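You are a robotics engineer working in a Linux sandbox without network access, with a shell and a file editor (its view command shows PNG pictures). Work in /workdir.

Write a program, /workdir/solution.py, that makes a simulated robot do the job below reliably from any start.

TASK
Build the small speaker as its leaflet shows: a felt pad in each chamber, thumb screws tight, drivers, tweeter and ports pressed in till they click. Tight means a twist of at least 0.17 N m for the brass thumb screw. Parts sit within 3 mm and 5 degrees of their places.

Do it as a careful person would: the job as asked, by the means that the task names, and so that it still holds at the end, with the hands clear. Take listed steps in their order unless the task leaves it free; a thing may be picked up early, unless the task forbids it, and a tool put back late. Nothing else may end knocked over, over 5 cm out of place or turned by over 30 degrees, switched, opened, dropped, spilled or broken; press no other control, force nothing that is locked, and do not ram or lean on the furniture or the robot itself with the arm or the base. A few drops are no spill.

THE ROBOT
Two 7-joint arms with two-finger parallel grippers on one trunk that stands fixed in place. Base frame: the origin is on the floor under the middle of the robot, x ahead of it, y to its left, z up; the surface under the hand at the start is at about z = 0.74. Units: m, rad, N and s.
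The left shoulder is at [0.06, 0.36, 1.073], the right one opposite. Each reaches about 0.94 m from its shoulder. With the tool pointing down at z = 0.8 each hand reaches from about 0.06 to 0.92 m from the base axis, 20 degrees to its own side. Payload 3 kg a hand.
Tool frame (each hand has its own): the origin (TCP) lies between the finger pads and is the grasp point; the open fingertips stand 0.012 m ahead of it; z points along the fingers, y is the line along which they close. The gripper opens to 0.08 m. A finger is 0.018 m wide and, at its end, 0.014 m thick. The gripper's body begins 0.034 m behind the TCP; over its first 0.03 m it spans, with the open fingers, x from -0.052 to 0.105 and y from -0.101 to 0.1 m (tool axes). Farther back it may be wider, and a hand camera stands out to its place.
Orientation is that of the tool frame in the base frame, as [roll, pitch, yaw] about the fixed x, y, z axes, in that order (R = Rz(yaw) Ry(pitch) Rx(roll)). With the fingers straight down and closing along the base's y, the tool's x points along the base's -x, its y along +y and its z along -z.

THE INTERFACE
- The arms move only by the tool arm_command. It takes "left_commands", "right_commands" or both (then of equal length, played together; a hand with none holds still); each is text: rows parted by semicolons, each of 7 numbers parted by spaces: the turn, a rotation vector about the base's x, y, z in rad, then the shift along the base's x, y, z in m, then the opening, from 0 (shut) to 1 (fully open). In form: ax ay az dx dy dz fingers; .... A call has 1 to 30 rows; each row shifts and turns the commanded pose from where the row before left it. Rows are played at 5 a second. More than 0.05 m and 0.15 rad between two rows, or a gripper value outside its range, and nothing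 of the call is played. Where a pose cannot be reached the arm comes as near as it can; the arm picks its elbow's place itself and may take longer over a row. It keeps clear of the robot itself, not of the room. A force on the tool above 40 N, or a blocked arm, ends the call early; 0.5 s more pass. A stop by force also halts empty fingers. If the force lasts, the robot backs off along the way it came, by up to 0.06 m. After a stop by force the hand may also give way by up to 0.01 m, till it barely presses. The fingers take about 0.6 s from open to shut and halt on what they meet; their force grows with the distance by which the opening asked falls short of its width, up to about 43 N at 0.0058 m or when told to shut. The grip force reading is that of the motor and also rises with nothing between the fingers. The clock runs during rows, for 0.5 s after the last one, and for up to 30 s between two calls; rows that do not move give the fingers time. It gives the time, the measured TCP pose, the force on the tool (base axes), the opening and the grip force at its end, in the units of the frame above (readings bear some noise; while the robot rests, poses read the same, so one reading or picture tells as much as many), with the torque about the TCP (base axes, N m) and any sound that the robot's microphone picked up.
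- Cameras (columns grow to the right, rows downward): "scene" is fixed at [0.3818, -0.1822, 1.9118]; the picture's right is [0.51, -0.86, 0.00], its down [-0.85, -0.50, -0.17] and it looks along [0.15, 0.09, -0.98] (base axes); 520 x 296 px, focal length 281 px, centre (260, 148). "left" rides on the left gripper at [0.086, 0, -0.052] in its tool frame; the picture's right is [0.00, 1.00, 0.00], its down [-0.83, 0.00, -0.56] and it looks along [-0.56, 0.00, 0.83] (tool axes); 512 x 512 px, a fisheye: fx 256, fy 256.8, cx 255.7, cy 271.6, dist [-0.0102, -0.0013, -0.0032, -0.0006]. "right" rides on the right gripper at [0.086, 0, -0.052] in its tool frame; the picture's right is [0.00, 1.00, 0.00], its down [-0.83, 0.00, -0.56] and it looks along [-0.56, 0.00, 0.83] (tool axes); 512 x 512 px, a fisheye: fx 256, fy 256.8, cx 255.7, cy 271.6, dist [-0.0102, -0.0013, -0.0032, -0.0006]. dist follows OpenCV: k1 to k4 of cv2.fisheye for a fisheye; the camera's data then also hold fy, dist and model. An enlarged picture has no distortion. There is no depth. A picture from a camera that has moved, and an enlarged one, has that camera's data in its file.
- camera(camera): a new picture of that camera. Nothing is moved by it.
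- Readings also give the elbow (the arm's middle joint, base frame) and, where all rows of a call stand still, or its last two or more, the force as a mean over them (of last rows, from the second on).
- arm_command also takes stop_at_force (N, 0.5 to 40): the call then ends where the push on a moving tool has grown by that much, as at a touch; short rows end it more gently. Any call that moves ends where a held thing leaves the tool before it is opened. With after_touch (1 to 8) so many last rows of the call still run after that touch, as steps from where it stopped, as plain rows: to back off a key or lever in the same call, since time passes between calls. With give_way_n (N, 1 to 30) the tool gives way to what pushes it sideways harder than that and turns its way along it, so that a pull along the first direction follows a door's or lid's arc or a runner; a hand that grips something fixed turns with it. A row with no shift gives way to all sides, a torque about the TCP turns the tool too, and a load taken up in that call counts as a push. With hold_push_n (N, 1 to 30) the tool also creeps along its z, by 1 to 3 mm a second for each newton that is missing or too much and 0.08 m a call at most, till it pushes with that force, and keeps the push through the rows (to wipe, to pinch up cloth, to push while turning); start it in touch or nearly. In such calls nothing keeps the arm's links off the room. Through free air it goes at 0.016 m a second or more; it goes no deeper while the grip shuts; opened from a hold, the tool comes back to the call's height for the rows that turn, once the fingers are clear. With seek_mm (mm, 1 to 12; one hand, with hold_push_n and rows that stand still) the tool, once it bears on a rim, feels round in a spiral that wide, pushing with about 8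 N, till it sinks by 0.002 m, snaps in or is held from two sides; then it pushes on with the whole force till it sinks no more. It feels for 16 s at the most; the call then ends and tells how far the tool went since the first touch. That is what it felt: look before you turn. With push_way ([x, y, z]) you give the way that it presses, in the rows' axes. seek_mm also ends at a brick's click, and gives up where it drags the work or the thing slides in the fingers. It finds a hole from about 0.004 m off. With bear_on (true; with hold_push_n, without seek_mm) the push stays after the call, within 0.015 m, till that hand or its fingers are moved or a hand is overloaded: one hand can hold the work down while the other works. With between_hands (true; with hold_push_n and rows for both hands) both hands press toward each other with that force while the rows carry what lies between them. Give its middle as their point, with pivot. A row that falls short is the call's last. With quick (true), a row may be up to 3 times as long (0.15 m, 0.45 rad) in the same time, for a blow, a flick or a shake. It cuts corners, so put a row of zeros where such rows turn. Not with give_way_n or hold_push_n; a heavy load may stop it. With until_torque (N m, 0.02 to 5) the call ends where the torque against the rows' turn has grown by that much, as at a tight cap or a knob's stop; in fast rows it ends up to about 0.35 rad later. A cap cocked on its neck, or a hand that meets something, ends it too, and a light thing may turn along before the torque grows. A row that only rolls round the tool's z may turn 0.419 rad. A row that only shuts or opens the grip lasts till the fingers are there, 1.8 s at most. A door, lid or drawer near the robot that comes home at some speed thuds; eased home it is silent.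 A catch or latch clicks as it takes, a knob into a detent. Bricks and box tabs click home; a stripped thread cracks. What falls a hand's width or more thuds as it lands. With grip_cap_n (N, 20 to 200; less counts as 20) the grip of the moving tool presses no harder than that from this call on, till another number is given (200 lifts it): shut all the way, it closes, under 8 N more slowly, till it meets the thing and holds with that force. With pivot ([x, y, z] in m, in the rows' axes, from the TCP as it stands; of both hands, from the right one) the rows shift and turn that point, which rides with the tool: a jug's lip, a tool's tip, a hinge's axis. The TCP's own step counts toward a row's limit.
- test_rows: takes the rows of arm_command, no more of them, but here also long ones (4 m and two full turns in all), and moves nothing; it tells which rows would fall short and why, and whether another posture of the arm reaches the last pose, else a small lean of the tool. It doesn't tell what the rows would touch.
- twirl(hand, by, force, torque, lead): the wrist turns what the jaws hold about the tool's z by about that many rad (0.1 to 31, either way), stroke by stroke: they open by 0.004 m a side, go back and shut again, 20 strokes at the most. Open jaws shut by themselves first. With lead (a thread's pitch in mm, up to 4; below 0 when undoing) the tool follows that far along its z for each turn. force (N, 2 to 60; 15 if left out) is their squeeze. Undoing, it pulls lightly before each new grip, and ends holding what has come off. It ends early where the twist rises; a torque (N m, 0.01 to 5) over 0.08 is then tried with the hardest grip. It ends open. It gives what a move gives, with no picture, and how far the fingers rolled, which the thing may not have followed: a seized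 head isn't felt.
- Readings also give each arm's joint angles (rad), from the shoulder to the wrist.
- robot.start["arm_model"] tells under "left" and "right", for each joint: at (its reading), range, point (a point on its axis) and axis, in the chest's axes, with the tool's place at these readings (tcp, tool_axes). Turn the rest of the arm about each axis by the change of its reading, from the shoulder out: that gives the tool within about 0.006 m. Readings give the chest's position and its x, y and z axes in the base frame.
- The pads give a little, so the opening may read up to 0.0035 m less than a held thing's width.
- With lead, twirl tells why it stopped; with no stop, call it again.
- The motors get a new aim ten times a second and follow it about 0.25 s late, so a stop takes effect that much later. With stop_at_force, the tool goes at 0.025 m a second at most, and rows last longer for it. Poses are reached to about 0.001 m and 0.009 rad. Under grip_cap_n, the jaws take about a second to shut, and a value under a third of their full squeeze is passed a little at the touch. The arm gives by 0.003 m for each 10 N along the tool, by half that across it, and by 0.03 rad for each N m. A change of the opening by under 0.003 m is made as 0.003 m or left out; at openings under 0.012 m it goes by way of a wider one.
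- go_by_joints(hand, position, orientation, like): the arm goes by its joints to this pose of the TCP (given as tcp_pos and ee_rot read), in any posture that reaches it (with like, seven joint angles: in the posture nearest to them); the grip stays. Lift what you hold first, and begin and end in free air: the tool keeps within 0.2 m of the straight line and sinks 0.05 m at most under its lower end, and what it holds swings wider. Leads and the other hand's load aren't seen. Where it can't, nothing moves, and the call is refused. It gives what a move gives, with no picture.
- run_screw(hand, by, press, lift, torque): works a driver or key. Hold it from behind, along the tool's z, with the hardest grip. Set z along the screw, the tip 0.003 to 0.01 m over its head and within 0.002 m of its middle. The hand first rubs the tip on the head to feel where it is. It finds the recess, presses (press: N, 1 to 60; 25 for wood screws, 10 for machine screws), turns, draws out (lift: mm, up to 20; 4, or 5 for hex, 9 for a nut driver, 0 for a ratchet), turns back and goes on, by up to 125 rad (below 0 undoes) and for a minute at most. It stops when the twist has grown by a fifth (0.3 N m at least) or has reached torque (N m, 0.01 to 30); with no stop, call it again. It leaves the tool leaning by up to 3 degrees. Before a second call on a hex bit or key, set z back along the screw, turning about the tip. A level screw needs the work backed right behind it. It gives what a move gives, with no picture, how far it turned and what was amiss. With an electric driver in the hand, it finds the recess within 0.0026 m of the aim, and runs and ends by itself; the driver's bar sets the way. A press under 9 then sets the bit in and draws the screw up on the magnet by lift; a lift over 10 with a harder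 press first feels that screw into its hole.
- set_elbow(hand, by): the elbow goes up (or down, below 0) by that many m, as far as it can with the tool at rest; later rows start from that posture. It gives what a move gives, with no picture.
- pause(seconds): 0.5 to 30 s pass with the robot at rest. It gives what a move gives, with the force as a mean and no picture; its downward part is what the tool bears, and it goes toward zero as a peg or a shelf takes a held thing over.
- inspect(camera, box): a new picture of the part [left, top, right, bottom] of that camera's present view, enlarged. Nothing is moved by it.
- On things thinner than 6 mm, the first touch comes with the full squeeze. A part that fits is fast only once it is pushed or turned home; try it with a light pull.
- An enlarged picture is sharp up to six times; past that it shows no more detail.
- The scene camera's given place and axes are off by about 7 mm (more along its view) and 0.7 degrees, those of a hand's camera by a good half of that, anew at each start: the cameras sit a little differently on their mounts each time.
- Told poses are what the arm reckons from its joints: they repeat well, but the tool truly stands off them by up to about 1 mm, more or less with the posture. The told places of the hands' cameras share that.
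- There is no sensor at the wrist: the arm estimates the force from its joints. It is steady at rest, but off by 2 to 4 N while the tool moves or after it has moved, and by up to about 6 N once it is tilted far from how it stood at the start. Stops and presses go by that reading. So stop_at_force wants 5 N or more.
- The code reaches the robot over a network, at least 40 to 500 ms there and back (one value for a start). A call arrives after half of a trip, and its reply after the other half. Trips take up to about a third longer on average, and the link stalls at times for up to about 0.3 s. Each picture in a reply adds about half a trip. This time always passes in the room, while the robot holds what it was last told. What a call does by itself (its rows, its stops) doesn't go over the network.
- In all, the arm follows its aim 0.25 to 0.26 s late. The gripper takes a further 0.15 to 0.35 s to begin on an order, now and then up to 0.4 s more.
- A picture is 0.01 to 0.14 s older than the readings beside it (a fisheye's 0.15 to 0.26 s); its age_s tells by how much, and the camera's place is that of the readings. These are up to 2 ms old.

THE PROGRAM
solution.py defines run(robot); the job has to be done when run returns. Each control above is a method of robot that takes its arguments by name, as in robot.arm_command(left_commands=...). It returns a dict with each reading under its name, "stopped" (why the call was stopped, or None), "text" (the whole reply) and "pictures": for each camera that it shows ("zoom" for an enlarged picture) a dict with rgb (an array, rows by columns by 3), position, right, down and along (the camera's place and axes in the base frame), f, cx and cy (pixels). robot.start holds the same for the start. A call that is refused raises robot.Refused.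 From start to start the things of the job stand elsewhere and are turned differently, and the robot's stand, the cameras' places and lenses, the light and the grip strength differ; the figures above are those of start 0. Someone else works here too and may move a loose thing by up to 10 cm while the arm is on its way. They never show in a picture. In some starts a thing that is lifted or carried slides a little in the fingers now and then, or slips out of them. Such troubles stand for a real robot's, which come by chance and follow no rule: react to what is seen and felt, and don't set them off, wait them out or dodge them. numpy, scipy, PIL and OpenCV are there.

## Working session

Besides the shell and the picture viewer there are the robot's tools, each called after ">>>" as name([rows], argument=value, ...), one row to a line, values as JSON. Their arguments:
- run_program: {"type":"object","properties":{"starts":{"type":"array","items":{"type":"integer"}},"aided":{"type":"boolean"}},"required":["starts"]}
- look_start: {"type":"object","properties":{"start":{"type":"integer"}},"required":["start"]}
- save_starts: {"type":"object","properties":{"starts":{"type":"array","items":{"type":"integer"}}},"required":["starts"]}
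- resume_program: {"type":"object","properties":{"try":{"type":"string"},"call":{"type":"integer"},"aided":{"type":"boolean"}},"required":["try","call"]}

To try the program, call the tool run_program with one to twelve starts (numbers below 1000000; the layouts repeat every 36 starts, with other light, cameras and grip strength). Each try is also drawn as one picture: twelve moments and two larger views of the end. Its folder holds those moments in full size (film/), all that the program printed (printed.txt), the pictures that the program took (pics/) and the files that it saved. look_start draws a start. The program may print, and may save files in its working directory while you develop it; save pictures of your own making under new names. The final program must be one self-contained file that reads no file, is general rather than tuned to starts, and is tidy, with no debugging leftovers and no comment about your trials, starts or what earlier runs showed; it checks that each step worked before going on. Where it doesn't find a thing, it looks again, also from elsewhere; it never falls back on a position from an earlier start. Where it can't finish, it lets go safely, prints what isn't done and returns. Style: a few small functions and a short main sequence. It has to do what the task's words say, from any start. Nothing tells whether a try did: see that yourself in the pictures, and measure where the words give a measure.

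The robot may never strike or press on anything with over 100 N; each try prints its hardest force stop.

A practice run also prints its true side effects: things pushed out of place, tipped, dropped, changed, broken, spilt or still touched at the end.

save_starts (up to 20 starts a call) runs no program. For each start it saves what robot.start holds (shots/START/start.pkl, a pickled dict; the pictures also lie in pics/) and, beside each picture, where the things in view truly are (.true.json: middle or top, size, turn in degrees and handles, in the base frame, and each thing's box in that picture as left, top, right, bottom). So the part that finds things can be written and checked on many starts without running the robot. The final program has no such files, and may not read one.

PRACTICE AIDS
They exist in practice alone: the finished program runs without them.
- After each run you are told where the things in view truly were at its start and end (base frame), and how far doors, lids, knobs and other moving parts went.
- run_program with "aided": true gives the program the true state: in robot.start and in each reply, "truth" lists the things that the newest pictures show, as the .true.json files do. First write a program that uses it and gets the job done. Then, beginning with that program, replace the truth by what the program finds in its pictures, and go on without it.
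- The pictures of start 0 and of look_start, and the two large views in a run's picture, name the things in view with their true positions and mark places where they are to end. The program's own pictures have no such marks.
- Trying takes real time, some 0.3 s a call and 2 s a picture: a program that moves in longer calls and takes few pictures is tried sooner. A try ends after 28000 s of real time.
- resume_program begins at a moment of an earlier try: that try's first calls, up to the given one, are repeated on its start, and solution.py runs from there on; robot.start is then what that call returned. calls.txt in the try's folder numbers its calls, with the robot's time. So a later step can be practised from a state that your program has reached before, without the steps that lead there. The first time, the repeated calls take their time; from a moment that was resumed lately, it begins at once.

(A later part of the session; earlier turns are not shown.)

```bash
cd /workdir; cat src/a_geom.py src/b_view.py src/c_fit.py
```

```text
"""Builds the small speaker: braces, felt pads, baffle, thumb screws, drivers, tweeter and ports.

The hand cameras find everything. A part that lies the wrong way up is passed from hand to hand.
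A part that slips or does not seat is looked for and fetched again.
Units are m, rad and N; a pose is a 4 x 4 matrix in the base frame.
"""
import time
from collections import namedtuple
from copy import copy
from functools import lru_cache
from itertools import islice, product

import cv2
import numpy as np
from scipy.optimize import least_squares
from scipy.spatial import cKDTree
from scipy.spatial.transform import Rotation

PI = np.pi
X, Y, UP = np.eye(3)
TABLE, FLOOR, RIM = 0.74, 0.749, 0.84  # heights of the table and of the cabinet's floor and rim


class Mishap(Exception):
    """A step went wrong in a way that another attempt may mend."""


class Missing(Exception):
    """A step cannot be done."""


# ---------------------------------------------------------------- frames

def rot(v):
    return cv2.Rodrigues(np.asarray(v, float))[0]


def rotvec(R):
    return Rotation.from_matrix(R).as_rotvec()


def unit(v):
    return v / np.maximum(np.linalg.norm(v, axis=-1, keepdims=True), 1e-12)


def dist(a, b):
    return float(np.linalg.norm(np.asarray(a) - b))


def angle(a, b):
    return float(np.arccos(np.clip(np.dot(a, b), -1, 1)))


def swing(a, b):
    """The shortest turn from direction a to direction b."""
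    return unit(np.cross(a, b)) * angle(a, b)


def wrap(a, period=2 * PI):
    return (a + period / 2) % period - period / 2


def heading(v):
    return np.arctan2(v[1], v[0])


def compass(n):
    return np.arange(n) * 2 * PI / n


def frame(p=(0, 0, 0), turn=(0, 0, 0)):
    """turn is a rotation vector or a matrix."""
    T = np.eye(4)
    T[:3, :3], T[:3, 3] = turn if np.ndim(turn) == 2 else rot(turn), p
    return T


def level(x, y, z, yaw=0.0):
    return frame((x, y, z), UP * yaw)


def tool(p, yaw, lean=0.0):
    """Fingers down, hand camera towards yaw; a lean above 0 lifts the camera's side."""
    return frame(p, rot(UP * yaw) @ np.diag([1.0, -1.0, -1.0]) @ rot(Y * lean))


def along(p, axis):
    """A frame at p whose z is the given axis."""
    z = unit(np.asarray(axis, float))
    y = unit(np.cross(z, UP if abs(z[2]) < 0.9 else X))
    return frame(p, np.c_[np.cross(y, z), y, z])


def at(T, points):
    return np.asarray(points) @ T[:3, :3].T + T[:3, 3]


def inv(T):
    return frame(-T[:3, 3] @ T[:3, :3], T[:3, :3].T)


def shifted(T, d):
    return frame(T[:3, 3] + d, T[:3, :3])


def backed(T, d):
    return shifted(T, -d * T[:3, 2])


def nudged(T, x, about):
    """T shifted by x[:3] and turned by x[3:], both in the frame about."""
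    return about @ frame(x[:3], x[3:6]) @ inv(about) @ T


def grid(T, half, step):
    """Points of the xy plane of T; columns follow x and rows follow y."""
    x, y = np.meshgrid(*(np.arange(-round(h / step), round(h / step) + 1) * step for h in np.broadcast_to(half, 2)))
    return at(T, np.dstack([x, y, 0 * x]))


def block(low, high, step=0.008):
    """Points on the faces of a box."""
    axes = [np.linspace(a, b, int((b - a) / step) + 2) for a, b in zip(low, high)]
    points = np.stack(np.meshgrid(*axes), -1).reshape(-1, 3)
    return points[((points == low) | (points == high)).any(1)]


def tiles(T, low, high):
    """A box as a list of small boxes, each given by its corners."""
    cuts = [np.linspace(a, b, int((b - a) / 0.115) + 2) for a, b in zip(low[:2], high[:2])]
    return [at(T, list(product(x, y, (low[2], high[2])))) for x, y in product(*(zip(c, c[1:]) for c in cuts))]


def circle(z, radius, n=24):
    return np.c_[radius * np.cos(compass(n)), radius * np.sin(compass(n)), np.full(n, z)]


# ---------------------------------------------------------------- pictures

def lookup(image, uv):
    uv = uv.astype(np.float32)
    return cv2.remap(image, uv[..., 0].copy(), uv[..., 1].copy(), cv2.INTER_LINEAR)


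class Camera:
    """What is learnt about one hand camera: how it sits on its mount, and the table's tint in it."""

    def __init__(self):
        self.mount, self.wood = np.zeros(6), np.zeros(3, np.float32)


class View:
    """One picture. clear is 1 where nothing is known to be in the way."""

    def __init__(self, picture, camera):
        u, _, vt = np.linalg.svd(np.c_[picture['right'], picture['down'], picture['along']])
        self.camera, self.told = camera, frame(picture['position'], u @ vt)
        self.focal = np.array([picture['f'], picture.get('fy', picture['f'])])
        self.centre, self.lens = np.array([picture['cx'], picture['cy']]), picture.get('dist')
        rgb = cv2.GaussianBlur(picture['rgb'].astype(np.float32), (0, 0), 0.7)
        r, g, b = np.log(cv2.split(rgb + 6))
        self.tint = np.dstack([r - b, g - (r + b) / 2, (r + g + b) / 3])  # warmth, green, light
        self.glare = (rgb[..., :2].min(2) > 246).astype(np.float32)
        self.shade = {'light': rgb.mean(2), 'warmth': 100 * (r - b)}
        self.clear = np.zeros(r.shape, np.float32)
        self.clear[3:-3, 3:-3] = 1
        if self.lens is not None:
            self.clear *= cv2.circle(0 * self.clear, tuple(self.centre.astype(int).tolist()), 266, 1, -1)
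        self.settle()

    def settle(self):
        self.T = self.told @ frame(self.camera.mount[:3], self.camera.mount[3:])
        self.eye = self.T[:3, 3]

    def project(self, points):
        c = (np.asarray(points) - self.eye) @ self.T[:3, :3]
        if self.lens is None:
            return c[..., :2] / np.maximum(c[..., 2:], 1e-3) * self.focal + self.centre
        r = np.maximum(np.hypot(c[..., 0], c[..., 1]), 1e-9)
        off = np.arctan2(r, c[..., 2])
        bent = off * np.polyval([*self.lens[::-1], 1], np.minimum(off, 1.5) ** 2)
        return c[..., :2] * (bent / r)[..., None] * self.focal + self.centre

    def sample(self, image, points):
        return lookup(image, self.project(points))

    def without(self, *bodies):
        """This view with the given convex bodies (clouds of points) blotted out."""
        other = copy(self)
        other.clear = self.clear.copy()
        for points in bodies:
            points = points[unit(points - self.eye) @ self.T[:3, 2] > 0.05]
            if len(points):
                hull = cv2.convexHull(self.project(points).round().astype(np.int32))
                cv2.drawContours(cv2.fillConvexPoly(other.clear, hull, 0), [hull], 0, 0, 3)
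        return other

    def signs(self, points, blur=0):
        """How much the points look like each stuff, from -1 to 1, and whether they are in sight."""
        uv = self.project(points)
        warmth, green, light = cv2.split(lookup(self.tint, uv) - self.camera.wood)
        clear = (lookup(self.clear, uv) > 0.99).astype(np.float32)
        if blur:
            light -= cv2.GaussianBlur(light * clear, (0, 0), blur) / (cv2.GaussianBlur(clear, (0, 0), blur) + 1e-6)
        elif clear.any():
            light -= np.percentile(light[clear > 0], 70)
        grey = np.minimum(-warmth / 0.08 - 2.5, light / 0.2 + 5)
        signs = {'grey': grey, 'black': np.maximum(grey, (-light - 2 * warmth - 0.85) / 0.3),
                 'brass': np.maximum(np.minimum(green / 0.03 - 2, warmth / 0.05 + 6), np.minimum(light / 0.1 - 4, 0)),
                 'red': np.minimum(-green / 0.02 - 1.5, warmth / 0.05 + 5)}
        sure = clear * (1 - lookup(self.glare, uv))
        return {stuff: np.clip(sign, -1, 1) * sure for stuff, sign in signs.items()}, clear

    def worth(self, points):
        """Near, steep views are worth most."""
        ray = self.eye - points
        return np.maximum(ray[..., 2], 0) / (ray ** 2).sum(-1)


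def best_views(views, point, n=3):
    """The n views that show the surroundings of the point best."""
    patch = grid(frame(point), 0.02, 0.01)
    sight = [v.sample(v.clear, patch).mean() for v in views]
    ranked = sorted((-v.worth(point) * s, i) for i, (v, s) in enumerate(zip(views, sight)) if s > 0.5)
    return [views[i] for _, i in ranked[:n]]


def peaks(score, n, apart):
    """Row and column of the n highest peaks."""
    tops = np.argwhere((score >= cv2.dilate(score, np.ones((2 * apart + 1,) * 2))) & (score > 0))
    return sorted(map(tuple, tops), key=lambda i: -score[i])[:n]


# ---------------------------------------------------------------- flat things, by their edges
# An edge model has one row for each point: its place, the way the edge runs, the way to its bright
# side (zero if either side may be), and the normal of a face that must be in sight for it to show.

def line(a, b, bright=(0, 0, 0), face=UP):
    run = np.subtract(b, a)
    n = max(2, int(np.linalg.norm(run) / 0.004))
    return np.c_[a + np.outer((np.arange(n) + 0.5) / n, run), np.tile(np.r_[unit(run), bright, face], (n, 1))]


def ring(x, y, z, radius, bright=1):
    """bright is 1 for a bright outside and -1 for a bright inside."""
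    out = circle(0, 1, 12 + 4 * int(radius / 0.004))
    return np.c_[out * radius + [x, y, z], np.cross(UP, out), bright * out, np.tile(UP, (len(out), 1))]


def oblong(hx, hy, z, bright, cut=0.003, wall=0):
    """wall is -1 for the edge of a wall that faces inward."""
    sides = []
    for out, h, half in ((X, hx, Y * (hy - cut)), (Y, hy, X * (hx - cut))):
        for way in (out, -out):
            middle = way * h + UP * z
            sides.append(line(middle - half, middle + half, way * bright, way * wall if wall else UP))
    return np.vstack(sides)


def turned(edges, T):
    return np.c_[at(T, edges[:, :3]), (edges[:, 3:].reshape(-1, 3) @ T[:3, :3].T).reshape(-1, 9)]


def edge_hits(view, edges, reach, shade):
    """Looks for each edge within reach: which are in sight, which are found, where, and their normals."""
    points, run, bright, face = np.split(edges, 4, axis=1)
    uv = view.project(points)
    normal = unit(view.project(points + 1e-3 * run) - uv)[:, ::-1] * [-1, 1]
    across = np.cross(run, unit(view.eye - points))
    across = np.where(bright.any(1)[:, None], bright, unit(across))
    scale = (normal * (view.project(points + 1e-3 * across) - uv)).sum(1) * 1e3
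    normal *= np.sign(scale)[:, None]
    steps = np.linspace(-1, 1, 25)
    s = steps * np.maximum(reach * np.abs(scale), 1.5)[:, None]
    P, d = uv[:, None] + s[..., None] * normal[:, None], 0.7 * normal[:, None]
    rise = lookup(view.shade[shade], P + d) - lookup(view.shade[shade], P - d)
    rise = np.where(bright.any(1)[:, None], rise, np.abs(rise))
    i, k = np.arange(len(uv)), np.argmax(rise * (1 - 0.3 * steps ** 2), 1)
    weight = np.clip(rise - 0.7 * rise[i, k, None], 0, None) * (np.abs(s - s[i, k, None]) < 2)
    offset = (weight * s).sum(1) / np.maximum(weight.sum(1), 1e-9)
    seen = ((face * unit(view.eye - points)).sum(1) > 0.12) & (lookup(view.clear, uv[None])[0] > 0.99)
    return seen, seen & (rise[i, k] > 5) & (k > 0) & (k < 24), uv + offset[:, None] * normal, normal


def fit_edges(views, edges, place, spread, reach, shade='light'):
    """Fits the numbers x of the pose place(x), each likely within its spread of 0.

    Returns x and the share of the edges in sight that were found where the fit puts them."""
    x, spread = np.zeros(len(spread)), np.array(spread)
    for reach in np.geomspace(reach, 0.0015, 4):
        placed = turned(edges, place(x))
        hits = [edge_hits(v, placed, reach, shade) for v in views]

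        def misses(x):
            points = at(place(x), edges[:, :3])
            return np.concatenate([((v.project(points[ok]) - uv[ok]) * n[ok]).sum(1) for v, (_, ok, uv, n) in zip(views, hits)])

        soft = max(0.4, reach * 300)
        x = least_squares(lambda x: np.r_[soft * np.arctan(misses(x) / soft), 0.3 * x / spread], x, x_scale=spread, max_nfev=12).x
    return x, (np.abs(misses(x)) < 1).sum() / max(sum(seen.sum() for seen, *_ in hits), 40)


def sweep(views, edges, plane, half, yaws, shade, step=0.002):
    """The poses on a level plane where the edges match the views best. Edges bright from above stand for red."""
    points = grid(plane, half, step)
    evidence, total = np.zeros(points.shape), 1e-6
    for view in views:
        image, (signs, clear) = view.sample(view.shade[shade], points), view.signs(points)
        slope = np.dstack([cv2.Sobel(image, -1, 1, 0), cv2.Sobel(image, -1, 0, 1)])
        weight = (cv2.erode(clear, np.ones((3, 3))) * view.worth(points))[..., None]
        evidence += weight * np.dstack([slope / (np.linalg.norm(slope, axis=2)[..., None] + 60), signs['red'] + 1])
        total = total + weight
    r = int(np.hypot(*edges[:, :2].T).max() / step) + 1
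    evidence = np.pad(cv2.GaussianBlur((evidence / total).astype(np.float32), (0, 0), 1), ((r, r), (r, r), (0, 0)))
    best, best_yaw = np.zeros(points.shape[:2], np.float32), 0
    for yaw in yaws:
        placed, stencil = turned(edges, level(0, 0, 0, yaw)), np.zeros((2 * r + 1, 2 * r + 1, 3), np.float32)
        np.add.at(stencil, tuple((placed[:, 1::-1] / step + r).round().astype(int).T), placed[:, 6:9])
        score = cv2.matchTemplate(evidence, stencil, cv2.TM_CCORR)
        best, best_yaw = np.maximum(score, best), np.where(score > best, yaw, best_yaw)
    return [frame(points[i], plane[:3, :3] @ rot(UP * best_yaw[i])) for i in peaks(best, 5, 5)]


# ---------------------------------------------------------------- round things, by their outlines

class Patch:
    """What one view shows round a point, as a small picture without distortion. The ground hides what is below it."""
    HALF = 80

    def __init__(self, view, point, half, ground=0):
        T, self.ground = along(point, point - view.eye), [-9, -9, ground]
        self.signs, _ = view.signs(grid(T, half, half / self.HALF))
        self.eye, self.axes, self.focal = view.eye, T[:3, :3], dist(point, view.eye) * self.HALF / half

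    def paint(self, pieces, T):
        """A mask for each stuff of the pieces, which are listed from tail to head."""
        eye = at(inv(T), self.eye)
        labels, stuffs = np.zeros((2 * self.HALF + 1,) * 2, np.uint8), [None]
        for stuff, points in sorted(pieces, key=lambda piece: -abs(piece[1][:, 2].mean() - eye[2])):
            c = (np.maximum(at(T, points), self.ground) - self.eye) @ self.axes
            hull = cv2.convexHull((16 * (c[:, :2] / c[:, 2:] * self.focal + self.HALF)).astype(np.int32))
            stuffs += [stuff] * (stuff not in stuffs)
            cv2.fillConvexPoly(labels, hull, stuffs.index(stuff), shift=4)
        return {stuff: labels == k for k, stuff in enumerate(stuffs) if stuff in self.signs}, labels

    def score(self, pieces, T):
        return sum(self.signs[stuff][mask].sum() for stuff, mask in self.paint(pieces, T)[0].items())

    def tally(self, pieces, T):
        """Pixels that agree with the pose less those that do not, and all that count; a band round it counts too."""
        masks, labels = self.paint(pieces, T)
        band = (cv2.dilate(labels, np.ones((15, 15))) > 0) & (labels == 0)
        signs = np.concatenate([self.signs[stuff][mask] for stuff, mask in masks.items()])
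        spill = np.max([self.signs[stuff][band] for stuff in masks], 0).clip(0)
        return signs.sum() - spill.sum(), np.count_nonzero(signs)


def climb(score, steps):
    """Pattern search for the numbers with the best score; the steps are halved after each round."""
    x = np.zeros(len(steps))
    best = score(x)
    for size in 0.5 ** np.arange(4):
        moves = [sign * size * step for step in np.diag(steps) if step.any() for sign in (1, -1)]
        for _ in range(12):
            start = x
            for move in moves:
                if (tried := score(x + move)) > best:
                    x, best = x + move, tried
            if x is start:
                break
    return x
```

```bash
cd /workdir; cat src/d_kinds.py src/e_arm.py
```

```text
# ---------------------------------------------------------------- kinds of things
# A thing's frame lies in its top, with z up as it sits in the speaker.

# How freely a fit may shift and turn a thing that lies flat, that lies anyhow, and that is in the fingers.
FLAT, FREE, HELD = np.array([[1, 1, 0.05, 0.02, 0.02, 1], [1, 1, 1, 1, 1, 1], [1, 0.3, 1, 0.1, 1, 0.2]])

# G is the tool's pose in the part's frame and jaws the opening before the grip.
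# With a final grip the part can be put in its seat.
Grip = namedtuple('Grip', 'G width jaws final')


def pinches(T, width, depth, yaws, leans, final=False, play=0.02):
    """Grips on the origin of T, which lies this deep ahead of the TCP."""
    return [Grip(T @ backed(tool(0, yaw, np.radians(lean)), depth), width, min(width + play, 0.08), final and lean > -25)
            for lean in leans for yaw in yaws]


class Round:
    """A turned part. Its profile lists (stuff, z, radius, z, radius) for each piece; at tilts it can rest."""

    def __init__(self, name, profile, tilts, head, stem=None, good=0.45):
        self.name, self.tilts, self.good, self.turns = name, np.radians(tilts), good, compass(24)
        self.pieces = [(stuff, np.r_[circle(a, ra), circle(b, rb)]) for stuff, a, ra, b, rb in profile]
        self.points = np.vstack([points for _, points in self.pieces])
        self.length = -self.points[:, 2].min()
        self.middle = -UP * self.length / 2
        self.size = np.linalg.norm(self.points - self.middle, axis=1).max()
        self.grips = pinches(frame(UP * head[0]), head[1], 0.006, self.turns, range(-50, 41, 10), True)
        if stem:
            self.grips += pinches(frame(UP * stem[0]), stem[1], 0.004, self.turns, range(150, 301, 15))

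    def fit(self, views, T, free, about=None, ground=0):
        """The best pose near T, and how well it agrees with the views."""
        middle = at(T, self.middle)
        about = frame(middle) if about is None else about
        patches = [Patch(v, middle, self.size * 1.2 + 0.008, ground) for v in views]
        steps = free * (free > 0.25) * np.repeat([0.003, 0.003 / self.size], 3)
        moved = nudged(T, climb(lambda x: sum(p.score(self.pieces, nudged(T, x, about)) for p in patches), steps), about)
        agree, count = np.sum([(0, 0)] + [p.tally(self.pieces, moved) for p in patches], 0)
        return frame(moved[:3, 3], rot(swing(T[:3, 2], moved[:3, 2])) @ T[:3, :3]), agree / max(count, 1500)

    def guesses(self, views, plane, half):
        """Likely poses on a level plane, or sunk into a hole in it."""
        points = grid(shifted(plane, UP * self.length * 0.4), half, 0.003)
        likeness, total = 0, 1e-6
        for view in views:
            signs, clear = view.signs(points, blur=15)
            like = np.max([signs.get(stuff, -clear) for stuff, _ in self.pieces], 0).clip(0)
            likeness, total = likeness + like * view.worth(points) ** 2, total + clear * view.worth(points) ** 2
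        near, far = (cv2.GaussianBlur(likeness / total, (0, 0), k * self.size / 0.003) for k in (0.4, 1.2))
        for i in peaks(near - far - 0.04, 16, 5):
            spot = np.r_[points[i][:2], plane[2, 3]]
            for tilt in self.tilts:
                for yaw in compass(8 if np.sin(tilt) > 0.2 else 1):
                    T = level(0, 0, 0, yaw) @ frame(turn=Y * tilt) @ frame(-self.middle)
                    yield shifted(T, spot - UP * at(T, self.points)[:, 2].min())
            if spot[2] > TABLE + 0.02:
                yield frame(spot + UP * 0.014)


class Plate:
    """A thing with straight edges, in a box from low to high. Its faces list the ways that it may lie:
    the turn from upright, the height of its top face over the ground, and that face's edges."""

    def __init__(self, name, low, high, edges, faces=None, grips=(), good=0.55, shade='light'):
        self.name, self.edges, self.grips, self.good, self.shade = name, edges, list(grips), good, shade
        self.low, self.high, self.points, self.turns = low, high, block(low, high), compass(2)
        self.middle, self.size, self.length = np.add(low, high) / 2, dist(low, high) / 2, -low[2]
        self.faces = faces or [(frame(), self.length, edges)]

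    def fit(self, views, T, free, about=None, ground=0):
        about = frame(at(T, self.middle)) if about is None else about
        spread = free * np.repeat([0.008, 0.008 / self.size], 3)
        x, share = fit_edges(views, self.edges, lambda x: nudged(T, x, about), spread, 0.005, self.shade)
        return nudged(T, x, about), share

    def guesses(self, views, plane, half):
        for lying, height, edges in self.faces:
            yaws = np.arange(0, PI, 0.003 / self.size)
            for T in sweep(views, edges, shifted(plane, UP * height), half, yaws, self.shade):
                yield T @ lying


def brace_edges():
    corners = np.array([[0.0465, 0.038], [0.0515, 0.033]])
    half = np.r_[corners, corners[::-1] * [1, -1]]
    outline = np.insert(np.r_[half, -half], 1, 0, axis=1) - UP * 0.038
    edges = [turned(ring(0, 0, 0.0045, 0.02, 0), frame(-UP * 0.038, X * side * PI / 2)) for side in (1, -1)]
    for a, b in zip(outline, np.roll(outline, -1, 0)):
        out = unit(np.cross(b - a, Y))
        edges += [line(a + side * 0.0045, b + side * 0.0045, face=unit(side + out)) for side in (Y, -Y)]
    return np.vstack(edges)


def brace_grips():
    """Across its top edge, or from either face through the window."""
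    grips = pinches(frame(-UP * 0.006), 0.009, 0, compass(2), range(-20, 31, 10), True)
    for x, side in product((0.036, -0.036), (1, -1)):
        grips += pinches(frame((x, 0, -0.038), X * side * PI / 2), 0.0315, 0.009, (PI / 2, -PI / 2), (0, 15), play=0.014)
    return grips


SCREW_SEATS = [(x * 0.131, y * 0.041) for x, y in ((1, 1), (1, -1), (-1, -1), (-1, 1))]
HOLES = [(0, 0.0215), (0.074, 0.029), (-0.074, 0.029), (0.1275, 0.016), (-0.1275, 0.016)]  # place, gasket radius

CABINET = Plate('cabinet', (-0.16, -0.07, -0.1), (0.16, 0.07, 0), np.vstack(
    [ring(x, y, -0.012, 0.0028) for x, y in SCREW_SEATS]
    + [oblong(0.1426, 0.0527, -0.012, 1, cut=0.026), oblong(0.1531, 0.0632, 0, 1, wall=-1),
       oblong(0.1531, 0.0632, -0.012, -1, wall=-1)]), good=0.72,
    faces=[(frame(), 0.1, np.r_[oblong(0.157, 0.067, 0, 0), oblong(0.146, 0.056, 0, 0)] + np.eye(12)[8])])
BAFFLE = Plate('baffle', (-0.152, -0.062, -0.012), (0.152, 0.062, 0), np.vstack(
    [ring(x, y, 0, 0.003) for x, y in SCREW_SEATS] + [ring(x, 0, 0, r) for x, r in HOLES]
    + [oblong(0.152, 0.062, 0, -1)]), grips=[
    grip for x in (0.0329, -0.0329)
    for grip in pinches(frame((x, 0, -0.005)), 0.034, 0.006, (PI / 2, -PI / 2), range(-20, 31, 10), True, 0.012)])
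BRACE = Plate('brace', (-0.0515, -0.0045, -0.076), (0.0515, 0.0045, 0), brace_edges(), grips=brace_grips(), good=0.45, faces=[
    (frame(), 0.085, oblong(0.0465, 0.0045, 0, -1, cut=0)),
    (frame((0, -0.038, -0.0045), X * PI / 2), 0.009, np.r_[oblong(0.0515, 0.038, 0, -1), ring(0, 0, 0, 0.02)])])
HOLDER = Plate('holder', (-0.085, -0.0425, -0.025), (0.085, 0.0425, 0), oblong(0.085, 0.0425, 0, -1), good=0.75)
LEAFLET = Plate('leaflet', (-0.21, 0, 0), (0.21, 0.002, 0.002), np.vstack(
    [line(-X * 0.21, X * 0.21, Y)] + [line(s * 0.21, s * 0.21 + [0, -0.02, 0.03], s) for s in (X, -X)]), shade='warmth')

FELT = Round('felt pad', [('grey', 0, 0.027, 0, 0.027), ('black', 0, 0.027, -0.02, 0.027)],
             (0, 90), head=(-0.01, 0.054), good=0.65)
SCREW = Round('thumb screw', [('brass', 0, 0.011, -0.01, 0.011), ('brass', -0.01, 0.006, -0.014, 0.006),
                              ('brass', -0.014, 0.0025, -0.032, 0.0025)],
              (90, 180), head=(-0.005, 0.022), stem=(-0.025, 0.005))
DRIVER = Round('driver', [('brass', 0.001, 0.019, 0.001, 0.019), ('black', 0, 0.03, -0.01, 0.03),
                          ('black', -0.01, 0.025, -0.029, 0.02), ('black', -0.029, 0.022, -0.043, 0.022)],
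               (0, 76, 180), head=(-0.005, 0.06), stem=(-0.036, 0.044))
TWEETER = Round('tweeter', [('black', 0.002, 0.009, 0.001, 0.011), ('grey', 0, 0.023, 0, 0.023),
                            ('mirror', 0, 0.023, -0.01, 0.023), ('mirror', -0.01, 0.0175, -0.024, 0.014)],
                (0, 66, 173), head=(-0.005, 0.046), stem=(-0.024, 0.033), good=0.6)
PORT = Round('port', [('black', 0, 0.017, -0.008, 0.017), ('black', -0.008, 0.0125, -0.051, 0.0115)],
             (83, 0, 180), head=(-0.004, 0.034), stem=(-0.033, 0.024), good=0.6)


def distinct(kind, found):
    """Of (merit, pose) pairs that lie at one place only the best; best first."""
    kept = []
    for merit, T in sorted(found, key=lambda pair: -pair[0]):
        if all(dist(at(T, kind.middle), at(other, kind.middle)) > max(0.02, kind.size / 2) for _, other in kept):
            kept.append((merit, T))
    return kept


def find(kind, views, plane, half):
    """All that looks like this kind on a level plane, as (merit, pose), best first."""
    return distinct(kind, [kind.fit(best_views(views, at(T, kind.middle)), T, FLAT, ground=plane[2, 3])[::-1]
                           for T in kind.guesses(views, plane, half)])


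# ---------------------------------------------------------------- the arms

STILL = [np.zeros(6)] * 2


@lru_cache(None)
def hand(jaws):
    """Points on a hand with its jaws this far open, one cloud for each convex piece, fingers first."""
    finger = ((0.009, 0.014, -0.006, 0.012), (0.011, 0.02, -0.02, -0.006), (0.012, 0.026, -0.034, -0.02))
    return [block((-x, jaws / 2, low), (x, jaws / 2 + thick, high), 0.005) * [1, side, 1]
            for x, thick, low, high in finger for side in (1, -1)] + [
        block((-0.022, -0.102, -0.05), (0.022, 0.102, -0.034)), block((-0.034, -0.102, -0.1), (0.034, 0.102, -0.05), 0.012),
        block((-0.054, -0.018, -0.1), (-0.03, 0.018, -0.046)), block((0.02, -0.018, -0.1), (0.075, 0.018, -0.06)),
        block((0.073, -0.018, -0.09), (0.11, 0.018, -0.038)),
        np.vstack([circle(z, 0.085, 48) for z in np.linspace(-0.1, -0.25, 8)])]


class Chain:
    """The joints of one arm."""
    REST = np.array([0, 0.2, 0, 1.9, 0, 1.0, -0.8])
    PULL = np.array([0.05, 0.05, 0.5, 0.05, 0.25, 0.05, 0.01])

    def __init__(self, start, side):
        model = start['arm_model'][side]
        chest = frame(start['chest position'], np.array(start['chest axes']).T)
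        self.zero = np.array(model['at'])
        self.points, self.axes = at(chest, model['point']), unit(np.array(model['axis']) @ chest[:3, :3].T)
        self.tcp = chest @ frame(model['tcp'], np.array(model['tool_axes']).T)
        self.low, self.high = (np.array(model['range']) + [0.12, -0.12]).T
        self.low[3] = 0.65

    def forward(self, q):
        T, points, axes = np.eye(4), [], []
        for point, axis, turn in zip(self.points, self.axes, q - self.zero):
            points.append(at(T, point))
            axes.append(T[:3, :3] @ axis)
            R = rot(axis * turn)
            T = T @ frame(point - R @ point, R)
        return T @ self.tcp, np.array(points), np.array(axes)

    def stretch(self, goal):
        """The distance from the shoulder to the wrist."""
        return dist(at(goal, -UP * 0.207), self.points[0])

    def joints(self, goal):
        """An elbow-up posture for the tool pose, or None if it is out of easy reach."""
        if self.stretch(goal) > 0.81:
            return None
        q = self.REST.copy()
        q[0] = heading(goal[:3, 3] - self.points[0]) * self.axes[0, 2]
        T, _, axes = self.forward(q)
        q[6] += rotvec(goal[:3, :3] @ T[:3, :3].T @ rot(swing(goal[:3, 2], T[:3, 2]))) @ axes[6]
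        for step in range(40):
            T, points, axes = self.forward(q)
            miss = np.r_[goal[:3, 3] - T[:3, 3], 0.3 * rotvec(goal[:3, :3] @ T[:3, :3].T)]
            J = np.r_[np.cross(axes, T[:3, 3] - points).T, 0.3 * axes.T]
            back = J.T @ np.linalg.inv(J @ J.T + 1e-4 * np.eye(6))
            dq = back @ miss + (step < 30) * (np.eye(7) - back @ J) @ (self.PULL * (self.REST - q))
            q += dq / max(1, np.abs(dq).max() / 0.4)
            q[6] = self.REST[6] + wrap(q[6] - self.REST[6])
            q[:6] = np.clip(q, self.low, self.high)[:6]
        return q if np.linalg.norm(miss) < 5e-4 and self.low[6] < q[6] < self.high[6] else None

    def turning(self, q, start, goal):
        """The tool's orientation at each share of the way, rolling the way that the wrist can."""
        way = [self.forward(step)[0][:3, :3] for step in np.linspace(q, self.joints(goal), 12)]
        rolled = sum(rotvec(a.T @ b)[2] for a, b in zip(way, way[1:]))
        lean = swing(start[:3, 2], goal[:3, 2])
        roll = rolled + wrap(rotvec((rot(lean) @ start[:3, :3]).T @ goal[:3, :3])[2] - rolled)
        return lambda share: rot(share * lean) @ start[:3, :3] @ rot(UP * share * roll), abs(roll) + np.linalg.norm(lean)


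class Arm:
    """One arm. load is the kind of part that it holds, and held that part's pose in the tool's frame."""

    def __init__(self, robot, side):
        self.robot, self.side, self.chain, self.camera = robot, side, Chain(robot.start, side), Camera()
        self.home = tool((0.36, 0.42 if side == 'left' else -0.42, 1.08), PI)
        self.jaws, self.load, self.held, self.width, self.let_go_at = 0.08, None, None, 0, None
        self.note(robot.start)
        self.lens = View(robot.start['pictures'][side], self.camera)
        self.perch = inv(self.T) @ self.lens.told

    def note(self, reply, aim=None):
        """Takes in a reply. aim is the pose that was asked for; it counts if the tool got there."""
        p, euler, self.q, self.opening = (np.array(reply[f'{self.side}_{name}'])
                                          for name in ('tcp_pos', 'ee_rot', 'joint angles', 'opening'))
        self.p, self.T = p, frame(p, Rotation.from_euler('xyz', euler).as_matrix())
        self.stopped, self.text = reply['stopped'], reply['text']
        self.there = aim is not None and dist(aim[:3, 3], p) < 0.003 and dist(aim[:3, :3], self.T[:3, :3]) < 0.04
        self.aim = aim if self.there and not self.stopped else self.T

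    def call(self, control, aim=None, **arguments):
        try:
            self.note(getattr(self.robot, control)(**arguments), aim)
        except self.robot.Refused as why:
            raise Mishap(f'the {self.side} arm refused: {why}')
        if self.load and ('left the tool' in self.text or self.opening < self.width - 0.003):
            raise Mishap(f'the {self.drop().name} slipped out')

    def drop(self):
        """Notes that the load is no longer held, and where it was."""
        kind, self.load, self.let_go_at = self.load, None, self.T @ self.held
        return kind

    def play(self, steps, aim=None, **options):
        rows = ';'.join(' '.join(f'{v:.6f}' for v in (*step, self.jaws / 0.08)) for step in steps)
        self.call('arm_command', aim, **{self.side + '_commands': rows}, **options)

    def follow(self, poses, pace=0.035, **options):
        """Moves the tool straight from pose to pose."""
        rows = []
        for a, b in zip([self.aim] + poses, poses):
            step = np.r_[rotvec(b[:3, :3] @ a[:3, :3].T), b[:3, 3] - a[:3, 3]]
            n = int(max(np.linalg.norm(step[3:]) / pace, np.linalg.norm(step[:3]) / 0.14)) + 1
            rows += [(step / n, frame(a[:3, 3] + step[3:] * k / n, rot(step[:3] * k / n) @ a[:3, :3])) for k in range(1, n + 1)]
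        for k in range(0, len(rows), 29):
            steps, aims = zip(*rows[k:k + 29])
            self.play([*steps, np.zeros(6)], aims[-1], **options)
            if not self.there:
                break

    def move(self, *poses):
        """A move through free air, which has to arrive."""
        self.follow(list(poses))
        if not self.there:
            raise Mishap(f'the {self.side} arm fell short')

    def feel(self, goal, force=8):
        """A slow move that ends at a touch."""
        self.follow([goal], pace=0.005, stop_at_force=force)

    def set_jaws(self, width):
        self.jaws = width
        self.play(STILL, self.aim)

    def grasp(self, kind, T, grip):
        """Shuts the jaws on the part at T; felt is only pinched."""
        self.set_jaws(grip.width - 0.008 if kind is FELT else 0)
        if kind is not FELT and not max(grip.width - 0.005, 0.0015) < self.opening < grip.width + 0.003:
            self.let_go_at = T
            raise Mishap(f'the grip on the {kind.name} failed')
        self.load, self.held, self.width = kind, inv(self.T) @ T, float(self.opening)

    def release(self, play=0.012):
        self.drop()
        self.set_jaws(min(self.width + play, 0.08))

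    def go_by_joints(self, goal):
        self.call('go_by_joints', goal, hand=self.side, position=goal[:3, 3].tolist(),
                  orientation=Rotation.from_matrix(goal[:3, :3]).as_euler('xyz').tolist(),
                  like=self.chain.joints(goal).tolist())

    def shape(self):
        """Points on the hand and its load, in the tool's frame."""
        jaws = self.width if self.load else max(self.jaws, float(self.opening))
        return np.vstack(hand(round(jaws, 3)) + ([at(self.held, self.load.points)] if self.load else []))

    def picture(self, control, name, **arguments):
        """A new view, with the hand blotted out."""
        time.sleep(0.3)
        view = View(getattr(self.robot, control)(camera=self.side, **arguments)['pictures'][name], self.camera)
        if name == self.side:
            view.clear[415:] = 0
        return view.without(*(at(self.T, piece) for piece in hand(round(float(self.opening), 3))[:6]))

    def look(self):
        return self.picture('camera', self.side)

    def zoom(self, kind, T):
        """An enlarged view of the part at T."""
        self.lens.told = self.T @ self.perch
        self.lens.settle()
        uv = self.lens.project(at(T, kind.middle) + (kind.size * 1.3 + 0.01) * np.r_[np.eye(3), -np.eye(3)])
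        middle, half = uv.mean(0), max(np.ptp(uv, axis=0).max() / 2, 42)
        return self.picture('inspect', 'zoom', box=np.clip(np.r_[middle - half, middle + half], 0, 512).astype(int).tolist())

    def check_load(self):
        """Sees how the part now sits in the fingers."""
        kind, T = self.load, self.T @ self.held
        view = self.zoom(kind, T) if isinstance(kind, Round) else self.look()
        T, merit = kind.fit([view], T, HELD, about=self.T)
        if merit < 0.3:
            raise Mishap(f'the {kind.name} has shifted in the fingers')
        self.held = inv(self.T) @ T
```

```bash
cd /workdir; cat src/f_bench.py src/g_move.py src/h_look.py
```

```text
# ---------------------------------------------------------------- the bench

CELL = 0.002
MAP = grid(level(0.65, 0, TABLE), (0.55, 0.74), CELL)


def cells(points):
    return np.clip(((points[..., :2] - MAP[0, 0, :2]) / CELL).round(), 0, np.array(MAP.shape[1::-1]) - 1).astype(np.int32)


def under(relief, points):
    return relief[tuple(np.moveaxis(cells(points), -1, 0)[::-1])]


def lift(relief, points):
    """By how much the points would have to rise to clear the relief."""
    return (under(relief, points) - points[..., 2]).max(-1)


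def widened(relief, margin):
    return cv2.dilate(relief, np.ones((2 * round(margin / CELL) + 1,) * 2))


def easel(T):
    """The boxes that enclose a leaflet which leans back from its foot at T."""
    return [box for k in range(8) for box in tiles(T, (-0.212, -0.02 * k - 0.02, 0), (0.212, -0.02 * k, 0.034 * k + 0.034))]


class Bench:
    """What is known about the table and the things on it."""

    def __init__(self, arms):
        self.arms, self.views = arms, []
        self.cabinet, self.closed = None, False  # closed tells that the baffle is on
        self.low, self.high = np.array([0.25, -0.6]), np.array([1.0, 0.5])  # the part of the table in use
        self.clutter = np.zeros(MAP.shape[:2], bool)
        self.blocks = []  # (top frame, half size) of low blocks that things may lie on
        self.tall = easel(level(0.78, 0.71, TABLE, PI / 2))  # the neighbouring kit's leaflet is kept clear of
        self.leads = {}  # for each kind, poses where loose parts were seen
        self.fitted = []  # (kind, seat)

    def other(self, arm):
        return self.arms[arm is self.arms[0]]

    def bodies(self):
        """All known things as convex clouds; small loose parts count as clutter."""
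        bodies = list(self.tall)
        for T, (x, y) in self.blocks:
            bodies += tiles(T, (-x, -y, TABLE - T[2, 3]), (x, y, 0))
        for kind in (BRACE, BAFFLE):
            for T in self.leads.get(kind, []):
                bodies += tiles(T, kind.low, kind.high)
        return bodies + self.speaker()

    def speaker(self):
        if self.cabinet is None:
            return []
        bodies = tiles(self.cabinet, CABINET.low, (0.16, 0.07, 0 if self.closed else FLOOR - RIM))
        for side in (1, -1):
            bodies += tiles(self.cabinet, (-0.16, 0.0613 * side - 0.0087, -0.1), (0.16, 0.0613 * side + 0.0087, 0))
            bodies += tiles(self.cabinet, (0.1513 * side - 0.0087, -0.07, -0.1), (0.1513 * side + 0.0087, 0.07, 0))
        return bodies + self.parts()

    def parts(self):
        """The fitted parts that are in sight."""
        return [at(self.cabinet @ seat, kind.points).clip([-9, -9, RIM if self.closed else FLOOR], 9)
                for kind, seat in self.fitted if (seat[2, 3] > 0) == self.closed and kind is not BAFFLE]

    def relief(self, margin):
        """The height of all that stands on the table, widened by the margin."""
        relief = np.full(self.clutter.shape, TABLE, np.float32)
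        for body in sorted(self.bodies(), key=lambda body: body[:, 2].max()):
            cv2.fillConvexPoly(relief, cv2.convexHull(cells(body)), body[:, 2].max())
        relief[self.clutter & (relief < TABLE + 0.001)] = TABLE + 0.04
        relief[MAP[..., 1] < self.low[1] - 0.008] = 2
        return widened(relief, margin)

    def masked(self, views, ground=TABLE, height=0.0):
        """The views without all that is known to stand higher than this over the ground."""
        bodies = [body.clip([-9, -9, ground], 9) for body in self.bodies() if body[:, 2].max() > ground + height + 0.004]
        return [view.without(*bodies) for view in views]

    def see_clutter(self, views):
        """Marks what does not look like bare table in any view that shows it."""
        seen, bare = np.zeros((2,) + self.clutter.shape, bool)
        for view in self.masked(views):
            signs, clear = view.signs(MAP + UP * 0.008, blur=30)
            shown = (clear > 0) & (unit(view.eye - MAP)[..., 2] > 0.6)
            seen, bare = seen | shown, bare | shown & (np.max(list(signs.values()), 0) <= 0)
        odd = cv2.morphologyEx((seen & ~bare).astype(np.uint8), cv2.MORPH_OPEN, np.ones((3, 3)))
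        self.clutter = np.where(seen, odd > 0, self.clutter)

    def see_edges(self):
        """Finds the table's near edge, and its right edge, where a wall stands."""
        x, y = MAP[0, :, 0], MAP[:, 0, 1]
        off_x = self.clutter[(y > -0.45) & (y < 0.4)].mean(0) > 0.6
        off_y = self.clutter[:, (x > 0.4) & (x < 0.85)].mean(1) > 0.6
        self.low = np.array([x[off_x & (x < 0.4)].max(initial=0.2), y[off_y & (y < -0.45)].max(initial=-0.66)])

    def grounds(self, spot, reach):
        """The level places within reach of the spot that a part may lie on, as (frame, half size)."""
        low, high = np.maximum(spot[:2] - reach, self.low + 0.01), np.minimum(spot[:2] + reach, self.high)
        tops = self.blocks + [(T, BAFFLE.high[:2]) for T in self.leads.get(BAFFLE, [])]
        if self.cabinet is not None:
            tops += [(shifted(self.cabinet, UP * z), CABINET.high[:2]) for z in ((0,) if self.closed else (0, -0.015))]
        table = [(level(*(low + high) / 2, TABLE), (high - low) / 2)] if (high - low > 0.02).all() else []
        return table + [(T, half) for T, half in tops if (np.abs(at(inv(T), spot)[:2]) < np.add(half, reach)).all()]

    def search(self, kind, views, spot, reach):
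        """The loose parts of this kind near the spot, as (merit, pose), best first."""
        found = []
        for plane, half in self.grounds(spot, reach):
            ground = plane[2, 3]
            shown = self.masked(views, ground, 0.4 * kind.length)
            for merit, T in find(kind, shown, plane, half)[:6]:
                askew, better = kind.fit(best_views(shown, at(T, kind.middle)), T, FREE, ground=ground)
                found.append((better - 0.12, askew) if better > merit + 0.12 else (merit, T))
        return distinct(kind, found)

    def free_spots(self):
        """Places on the table with room for a hand all round, that both arms reach."""
        room = cv2.distanceTransform((self.relief(0) < TABLE + 0.001).astype(np.uint8), cv2.DIST_L2, 3) * CELL
        spots = grid(level(0.54, 0, TABLE), (0.12, 0.32), 0.02).reshape(-1, 3)
        merit = np.minimum(under(room, spots), 0.12) - lift(self.relief(0.1), spots[:, None]) - 0.1 * np.abs(spots[:, 1])
        return spots[np.argsort(-merit)]


# ---------------------------------------------------------------- choosing poses and getting there

def options(bench, arm, poses, shapes, costs, slack=0.0, margin=0.003):
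    """Yields (cost, index, pose) for the poses that the arm can take, cheapest first.

    shapes gives the points that must stay clear for each pose; to that end it may be raised by up to slack."""
    tight, roomy, ranked = bench.relief(margin), bench.relief(margin + 0.01), []
    for i, (T, shape, cost) in enumerate(zip(poses, shapes, costs)):
        lean, stretch = angle(T[:3, 2], -UP), arm.chain.stretch(T)
        if lean < 1.1 and stretch < 0.81:
            points = at(T, shape)
            rise = max(lift(tight, points) + 0.0015, 0)
            cost += 2 * lean + 20 * max(stretch - 0.72, 0) + 0.5 * abs(T[1, 3] - arm.home[1, 3]) + 30 * rise
            cost += 0.6 * (lift(roomy, points) > rise + 0.002) + 0.15 * T[0, 0]
            ranked += [(cost, i, shifted(T, UP * rise))] if rise <= slack else []
    return (option for option in sorted(ranked, key=lambda option: option[:2]) if reaches(arm, option[2], tight))


def reaches(arm, T, relief):
    """Whether the arm gets to the pose with its elbow and wrist clear."""
    q = arm.chain.joints(T)
    return q is not None and lift(relief, (arm.chain.forward(q)[1][3:5, None] + 0.07 * np.r_[X, -X, Y, -Y, -UP].reshape(5, 3))).max() < 0


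def cheapest(choices, what):
    """choices pairs each arm with its options. Returns the arm, the index and the pose of the best."""
    firsts = [(cost, arm, i, T) for arm, ranked in choices for cost, i, T in islice(ranked, 1)]
    if not firsts:
        raise Mishap(f'no hand gets to {what}')
    return min(firsts, key=lambda first: first[0])[1:]


def route(bench, arm, goal):
    """Corners of the way to the goal. It avoids tall things; with a load, also the speaker and the table's edge."""
    ends, tall = (arm.aim[:2, 3], goal[:2, 3]), bench.relief(0.12)
    if bench.cabinet is None or dist(*ends) < 0.05:
        return np.array(ends)
    ring = at(bench.cabinet, [(x, y, 0) for x in (-0.21, -0.1, 0, 0.1, 0.21) for y in (-0.12, 0, 0.12) if y or abs(x) > 0.2])
    small = arm.load is not None and arm.load is not BAFFLE

    def cost(corners):
        way = np.vstack([np.linspace(a, b, int(dist(a, b) / 0.01) + 2) for a, b in zip(corners, corners[1:])])
        inside = (np.abs(at(inv(bench.cabinet), np.insert(way, 2, 0, axis=1))[:, :2]) < (0.19, 0.1)).all(1)
        far = np.abs(np.linalg.norm(way - arm.chain.points[0, :2], axis=1) - 0.53) > 0.23
        return (1 + 20 * (far | (under(tall, way) > 0.92)) + 5 * small * (inside | (way[:, 0] < bench.low[0] + 0.09))).sum()

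    return min((np.array([ends[0], *via, ends[1]]) for n in range(3) for via in product(ring[:, :2], repeat=n)), key=cost)


def travel(bench, arm, goal, alone=True):
    """Takes the hand to the goal over all that is in the way; a load is carried low."""
    if alone:
        park(bench, bench.other(arm))
    corners = route(bench, arm, goal)
    lengths = np.r_[0, np.cumsum(np.linalg.norm(np.diff(corners, axis=0), axis=1) + 1e-6)]
    orientation, turn = arm.chain.turning(arm.q, arm.aim, goal)
    shares = np.linspace(0, 1, int(max(lengths[-1] / 0.028, turn / 0.13)) + 2)
    poses = [frame([*(np.interp(s * lengths[-1], lengths, c) for c in corners.T), 0], orientation(s)) for s in shares]
    relief, shape = np.clip(bench.relief(0.025), TABLE + (0.045 if arm.load else 0.11), 1.02), arm.shape()
    heights = np.array([lift(relief, at(T, shape)) + 0.015 for T in poses])
    heights = np.maximum(np.convolve(heights, [1], 'same'), np.maximum(np.r_[heights[1:], 0], np.r_[0, heights[:-1]]))
    heights = np.maximum(heights, arm.aim[2, 3] + (goal[2, 3] - arm.aim[2, 3]) * (shares ** 4 if arm.load else shares))
    heights = np.minimum(np.maximum.accumulate(heights), np.maximum.accumulate(heights[::-1])[::-1])
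    poses = [shifted(T, UP * z) for T, z in zip(poses, heights)]
    arm.move(poses[0], *poses, poses[-1], goal)


def park(bench, arm):
    if dist(arm.p, arm.home[:3, 3]) > 0.02:
        travel(bench, arm, arm.home, alone=False)
    if np.abs(arm.q - arm.chain.joints(arm.home)).max() > 0.3:
        arm.go_by_joints(arm.home)


# ---------------------------------------------------------------- finding things

def look_from(bench, eye, yaw=PI, arms=None):
    """A view from as near the given place as a hand camera gets."""
    spots = grid(frame(eye), 0.16, 0.04).reshape(-1, 3)
    poses = [tool(p + UP * (up - 0.052), yaw) @ frame(-X * 0.086) for p in spots for up in (0, 0.05)]
    costs = [30 * dist(at(T, (0.086, 0, -0.052)), eye) for T in poses]
    arm, _, T = cheapest([(arm, options(bench, arm, poses, [arm.shape()] * len(poses), costs, margin=0.03))
                          for arm in arms or bench.arms], 'a place to look from')
    travel(bench, arm, T)
    return arm, arm.look()


def look_round(bench, spot):
    """Two views of the spot, from its left and its right."""
    eye = np.r_[spot[:2], max(spot[2] + 0.2, 0.99)]
    arm, first = look_from(bench, eye + (0, 0.07, 0))
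    return [first, look_from(bench, eye - (0.03, 0.07, 0), arms=[arm])[1]]


def survey(bench):
    """Views of the whole table; each survey takes them from other places."""
    shift = np.random.default_rng(len(bench.views)).uniform(-0.04, 0.04, 3) * bool(bench.views)
    views = []
    for arm, (a, b) in zip(bench.arms, ((0.36, 0.1), (-0.36, -0.1))):
        for x, y in ((0.34, a), (0.64, a), (0.64, b), (0.34, b)):
            views.append(look_from(bench, shift + (x, y, 1.1), arms=[arm])[1])
        points = grid(level(0.55, 0, TABLE), (0.2, 0.42), 0.01)
        arm.camera.wood = np.median(np.vstack([v.sample(v.tint, points)[v.sample(v.clear, points) > 0.99] for v in views[-4:]]), 0)
    bench.views = bench.views[-8:] + views
    return views


def calibrate(bench, arm, views):
    """Finds the cabinet and, from three sides of it, how the camera sits on its mount."""
    middle, outward = bench.cabinet[:3, 3], heading(bench.cabinet[:3, 3] - arm.chain.points[0])
    views = [look_from(bench, at(tool(middle + UP * 0.13, outward + yaw), (0.07, 0, -0.052)), outward + yaw, [arm])[1]
             for yaw in (3.6, 1.8, 0.1)]
    guess = next(CABINET.guesses(views, level(*middle[:2], TABLE), 0.14), bench.cabinet)

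    def place(x, sunk):
        arm.camera.mount = x[3:] + [0, 0, sunk, 0, 0, 0]
        for view in views:
            view.settle()
        return guess @ level(x[0], x[1], 0, x[2])

    spread = [0.02, 0.02, 0.05, 0.004, 0.004, 0.008, 0.004, 0.004, 0.004]
    x, share, sunk = max(((*fit_edges(views, CABINET.edges, lambda x: place(x, sunk), spread, 0.006), sunk)
                          for sunk in (-0.012, -0.006, 0, 0.006)), key=lambda fit: fit[1])
    bench.cabinet = place(x, sunk)
    if share < CABINET.good:
        raise Mishap('the cabinet was not made out')


def best_found(kind, found, n=1):
    if len(found) < n or found[n - 1][0] < kind.good:
        raise Mishap(f'the {kind.name} was not found')
    return [T for _, T in found[:n]]


def learn_bench(bench):
    """Looks the table over and finds the big things on it."""
    bench.cabinet, bench.blocks, bench.leads = None, [], {}
    views, table, half = survey(bench), level(0.63, 0, TABLE), (0.38, 0.5)
    bench.cabinet = next(CABINET.guesses(views, table, half))
    leaflet, = best_found(LEAFLET, find(LEAFLET, bench.masked(views), level(0.88, 0, TABLE), 0.15))
    bench.tall += easel(level(*leaflet[:2, 3], TABLE, heading(leaflet[:3, 0])))
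    for arm in bench.arms[::-1]:
        calibrate(bench, arm, views)
    for view in views:
        view.settle()
    baffle, = best_found(BAFFLE, find(BAFFLE, bench.masked(views), shifted(table, UP * 0.022), half))
    bench.leads[BAFFLE] = [baffle]
    bench.blocks.append((shifted(baffle, -UP * 0.012), (0.048, 0.055)))
    a, b = best_found(BRACE, find(BRACE, bench.masked(views), table, half), 2)
    bench.leads[BRACE] = [a, b]
    bench.blocks.append((level(*(a[:2, 3] + b[:2, 3]) / 2, TABLE + 0.027, heading(a[:3, 0])), (0.065, 0.05)))
    bench.blocks += [(T, HOLDER.high[:2]) for merit, T in find(HOLDER, bench.masked(views), table, half)[:1] if merit > HOLDER.good]
    bench.see_clutter(views)
    bench.see_edges()


def locate(bench, kind):
    """The pose of a loose part of this kind: where one was last seen, or else anywhere on the table."""
    for doubt in (0, 0, 0.1, 0.2):
        if not bench.leads.get(kind):
            views = survey(bench) if kind in bench.leads else bench.views[-8:]
            found = bench.search(kind, views, np.array([0.6, 0, TABLE]), 0.7)
            bench.leads[kind] = [T for merit, T in found[:5] if merit > kind.good - doubt - 0.1]
        while bench.leads[kind]:
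            spot = at(bench.leads[kind].pop(0), kind.middle)
            views = look_round(bench, spot)
            for merit, T in bench.search(kind, views, spot, 0.13):
                middle = at(T, kind.middle)
                if merit > kind.good - doubt and all(dist(middle, at(known, kind.middle)) > 0.015 for known in bench.leads[kind]):
                    bench.see_clutter([view.without(at(T, 1.25 * (kind.points - kind.middle) + kind.middle)) for view in views])
                    bench.clutter[np.linalg.norm(MAP[..., :2] - middle[:2], axis=2) < min(kind.size, 0.04) + 0.006] = False
                    return T
    raise Missing(f'no loose {kind.name} was found')


def sight(bench, arm):
    """Finds the speaker afresh from where the hand is; if it has been moved far, from higher up."""
    kind, old = BAFFLE if bench.closed else CABINET, bench.cabinet
    load = [at(arm.T @ arm.held, arm.load.points)] if arm.load else []
    T, merit = kind.fit([arm.look().without(*bench.parts(), *load)], level(*old[:2, 3], RIM, heading(old[:3, 0])), FLAT)
    if merit < kind.good:
        views = look_round(bench, old[:3, 3]) if not arm.load else [look_from(bench, old[:3, 3] + UP * 0.3, arms=[arm])[1]]
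        guesses = [old, *CABINET.guesses(views, level(*old[:2, 3], TABLE), 0.14)]
        T, merit = max((kind.fit(views, guess, FLAT) for guess in guesses), key=lambda fit: fit[1])
        bench.cabinet = T @ level(0, 0, 0, PI * (T[:3, 0] @ old[:3, 0] < 0)) if merit > 0.45 else old
        return False
    bench.cabinet = T
    return True
```

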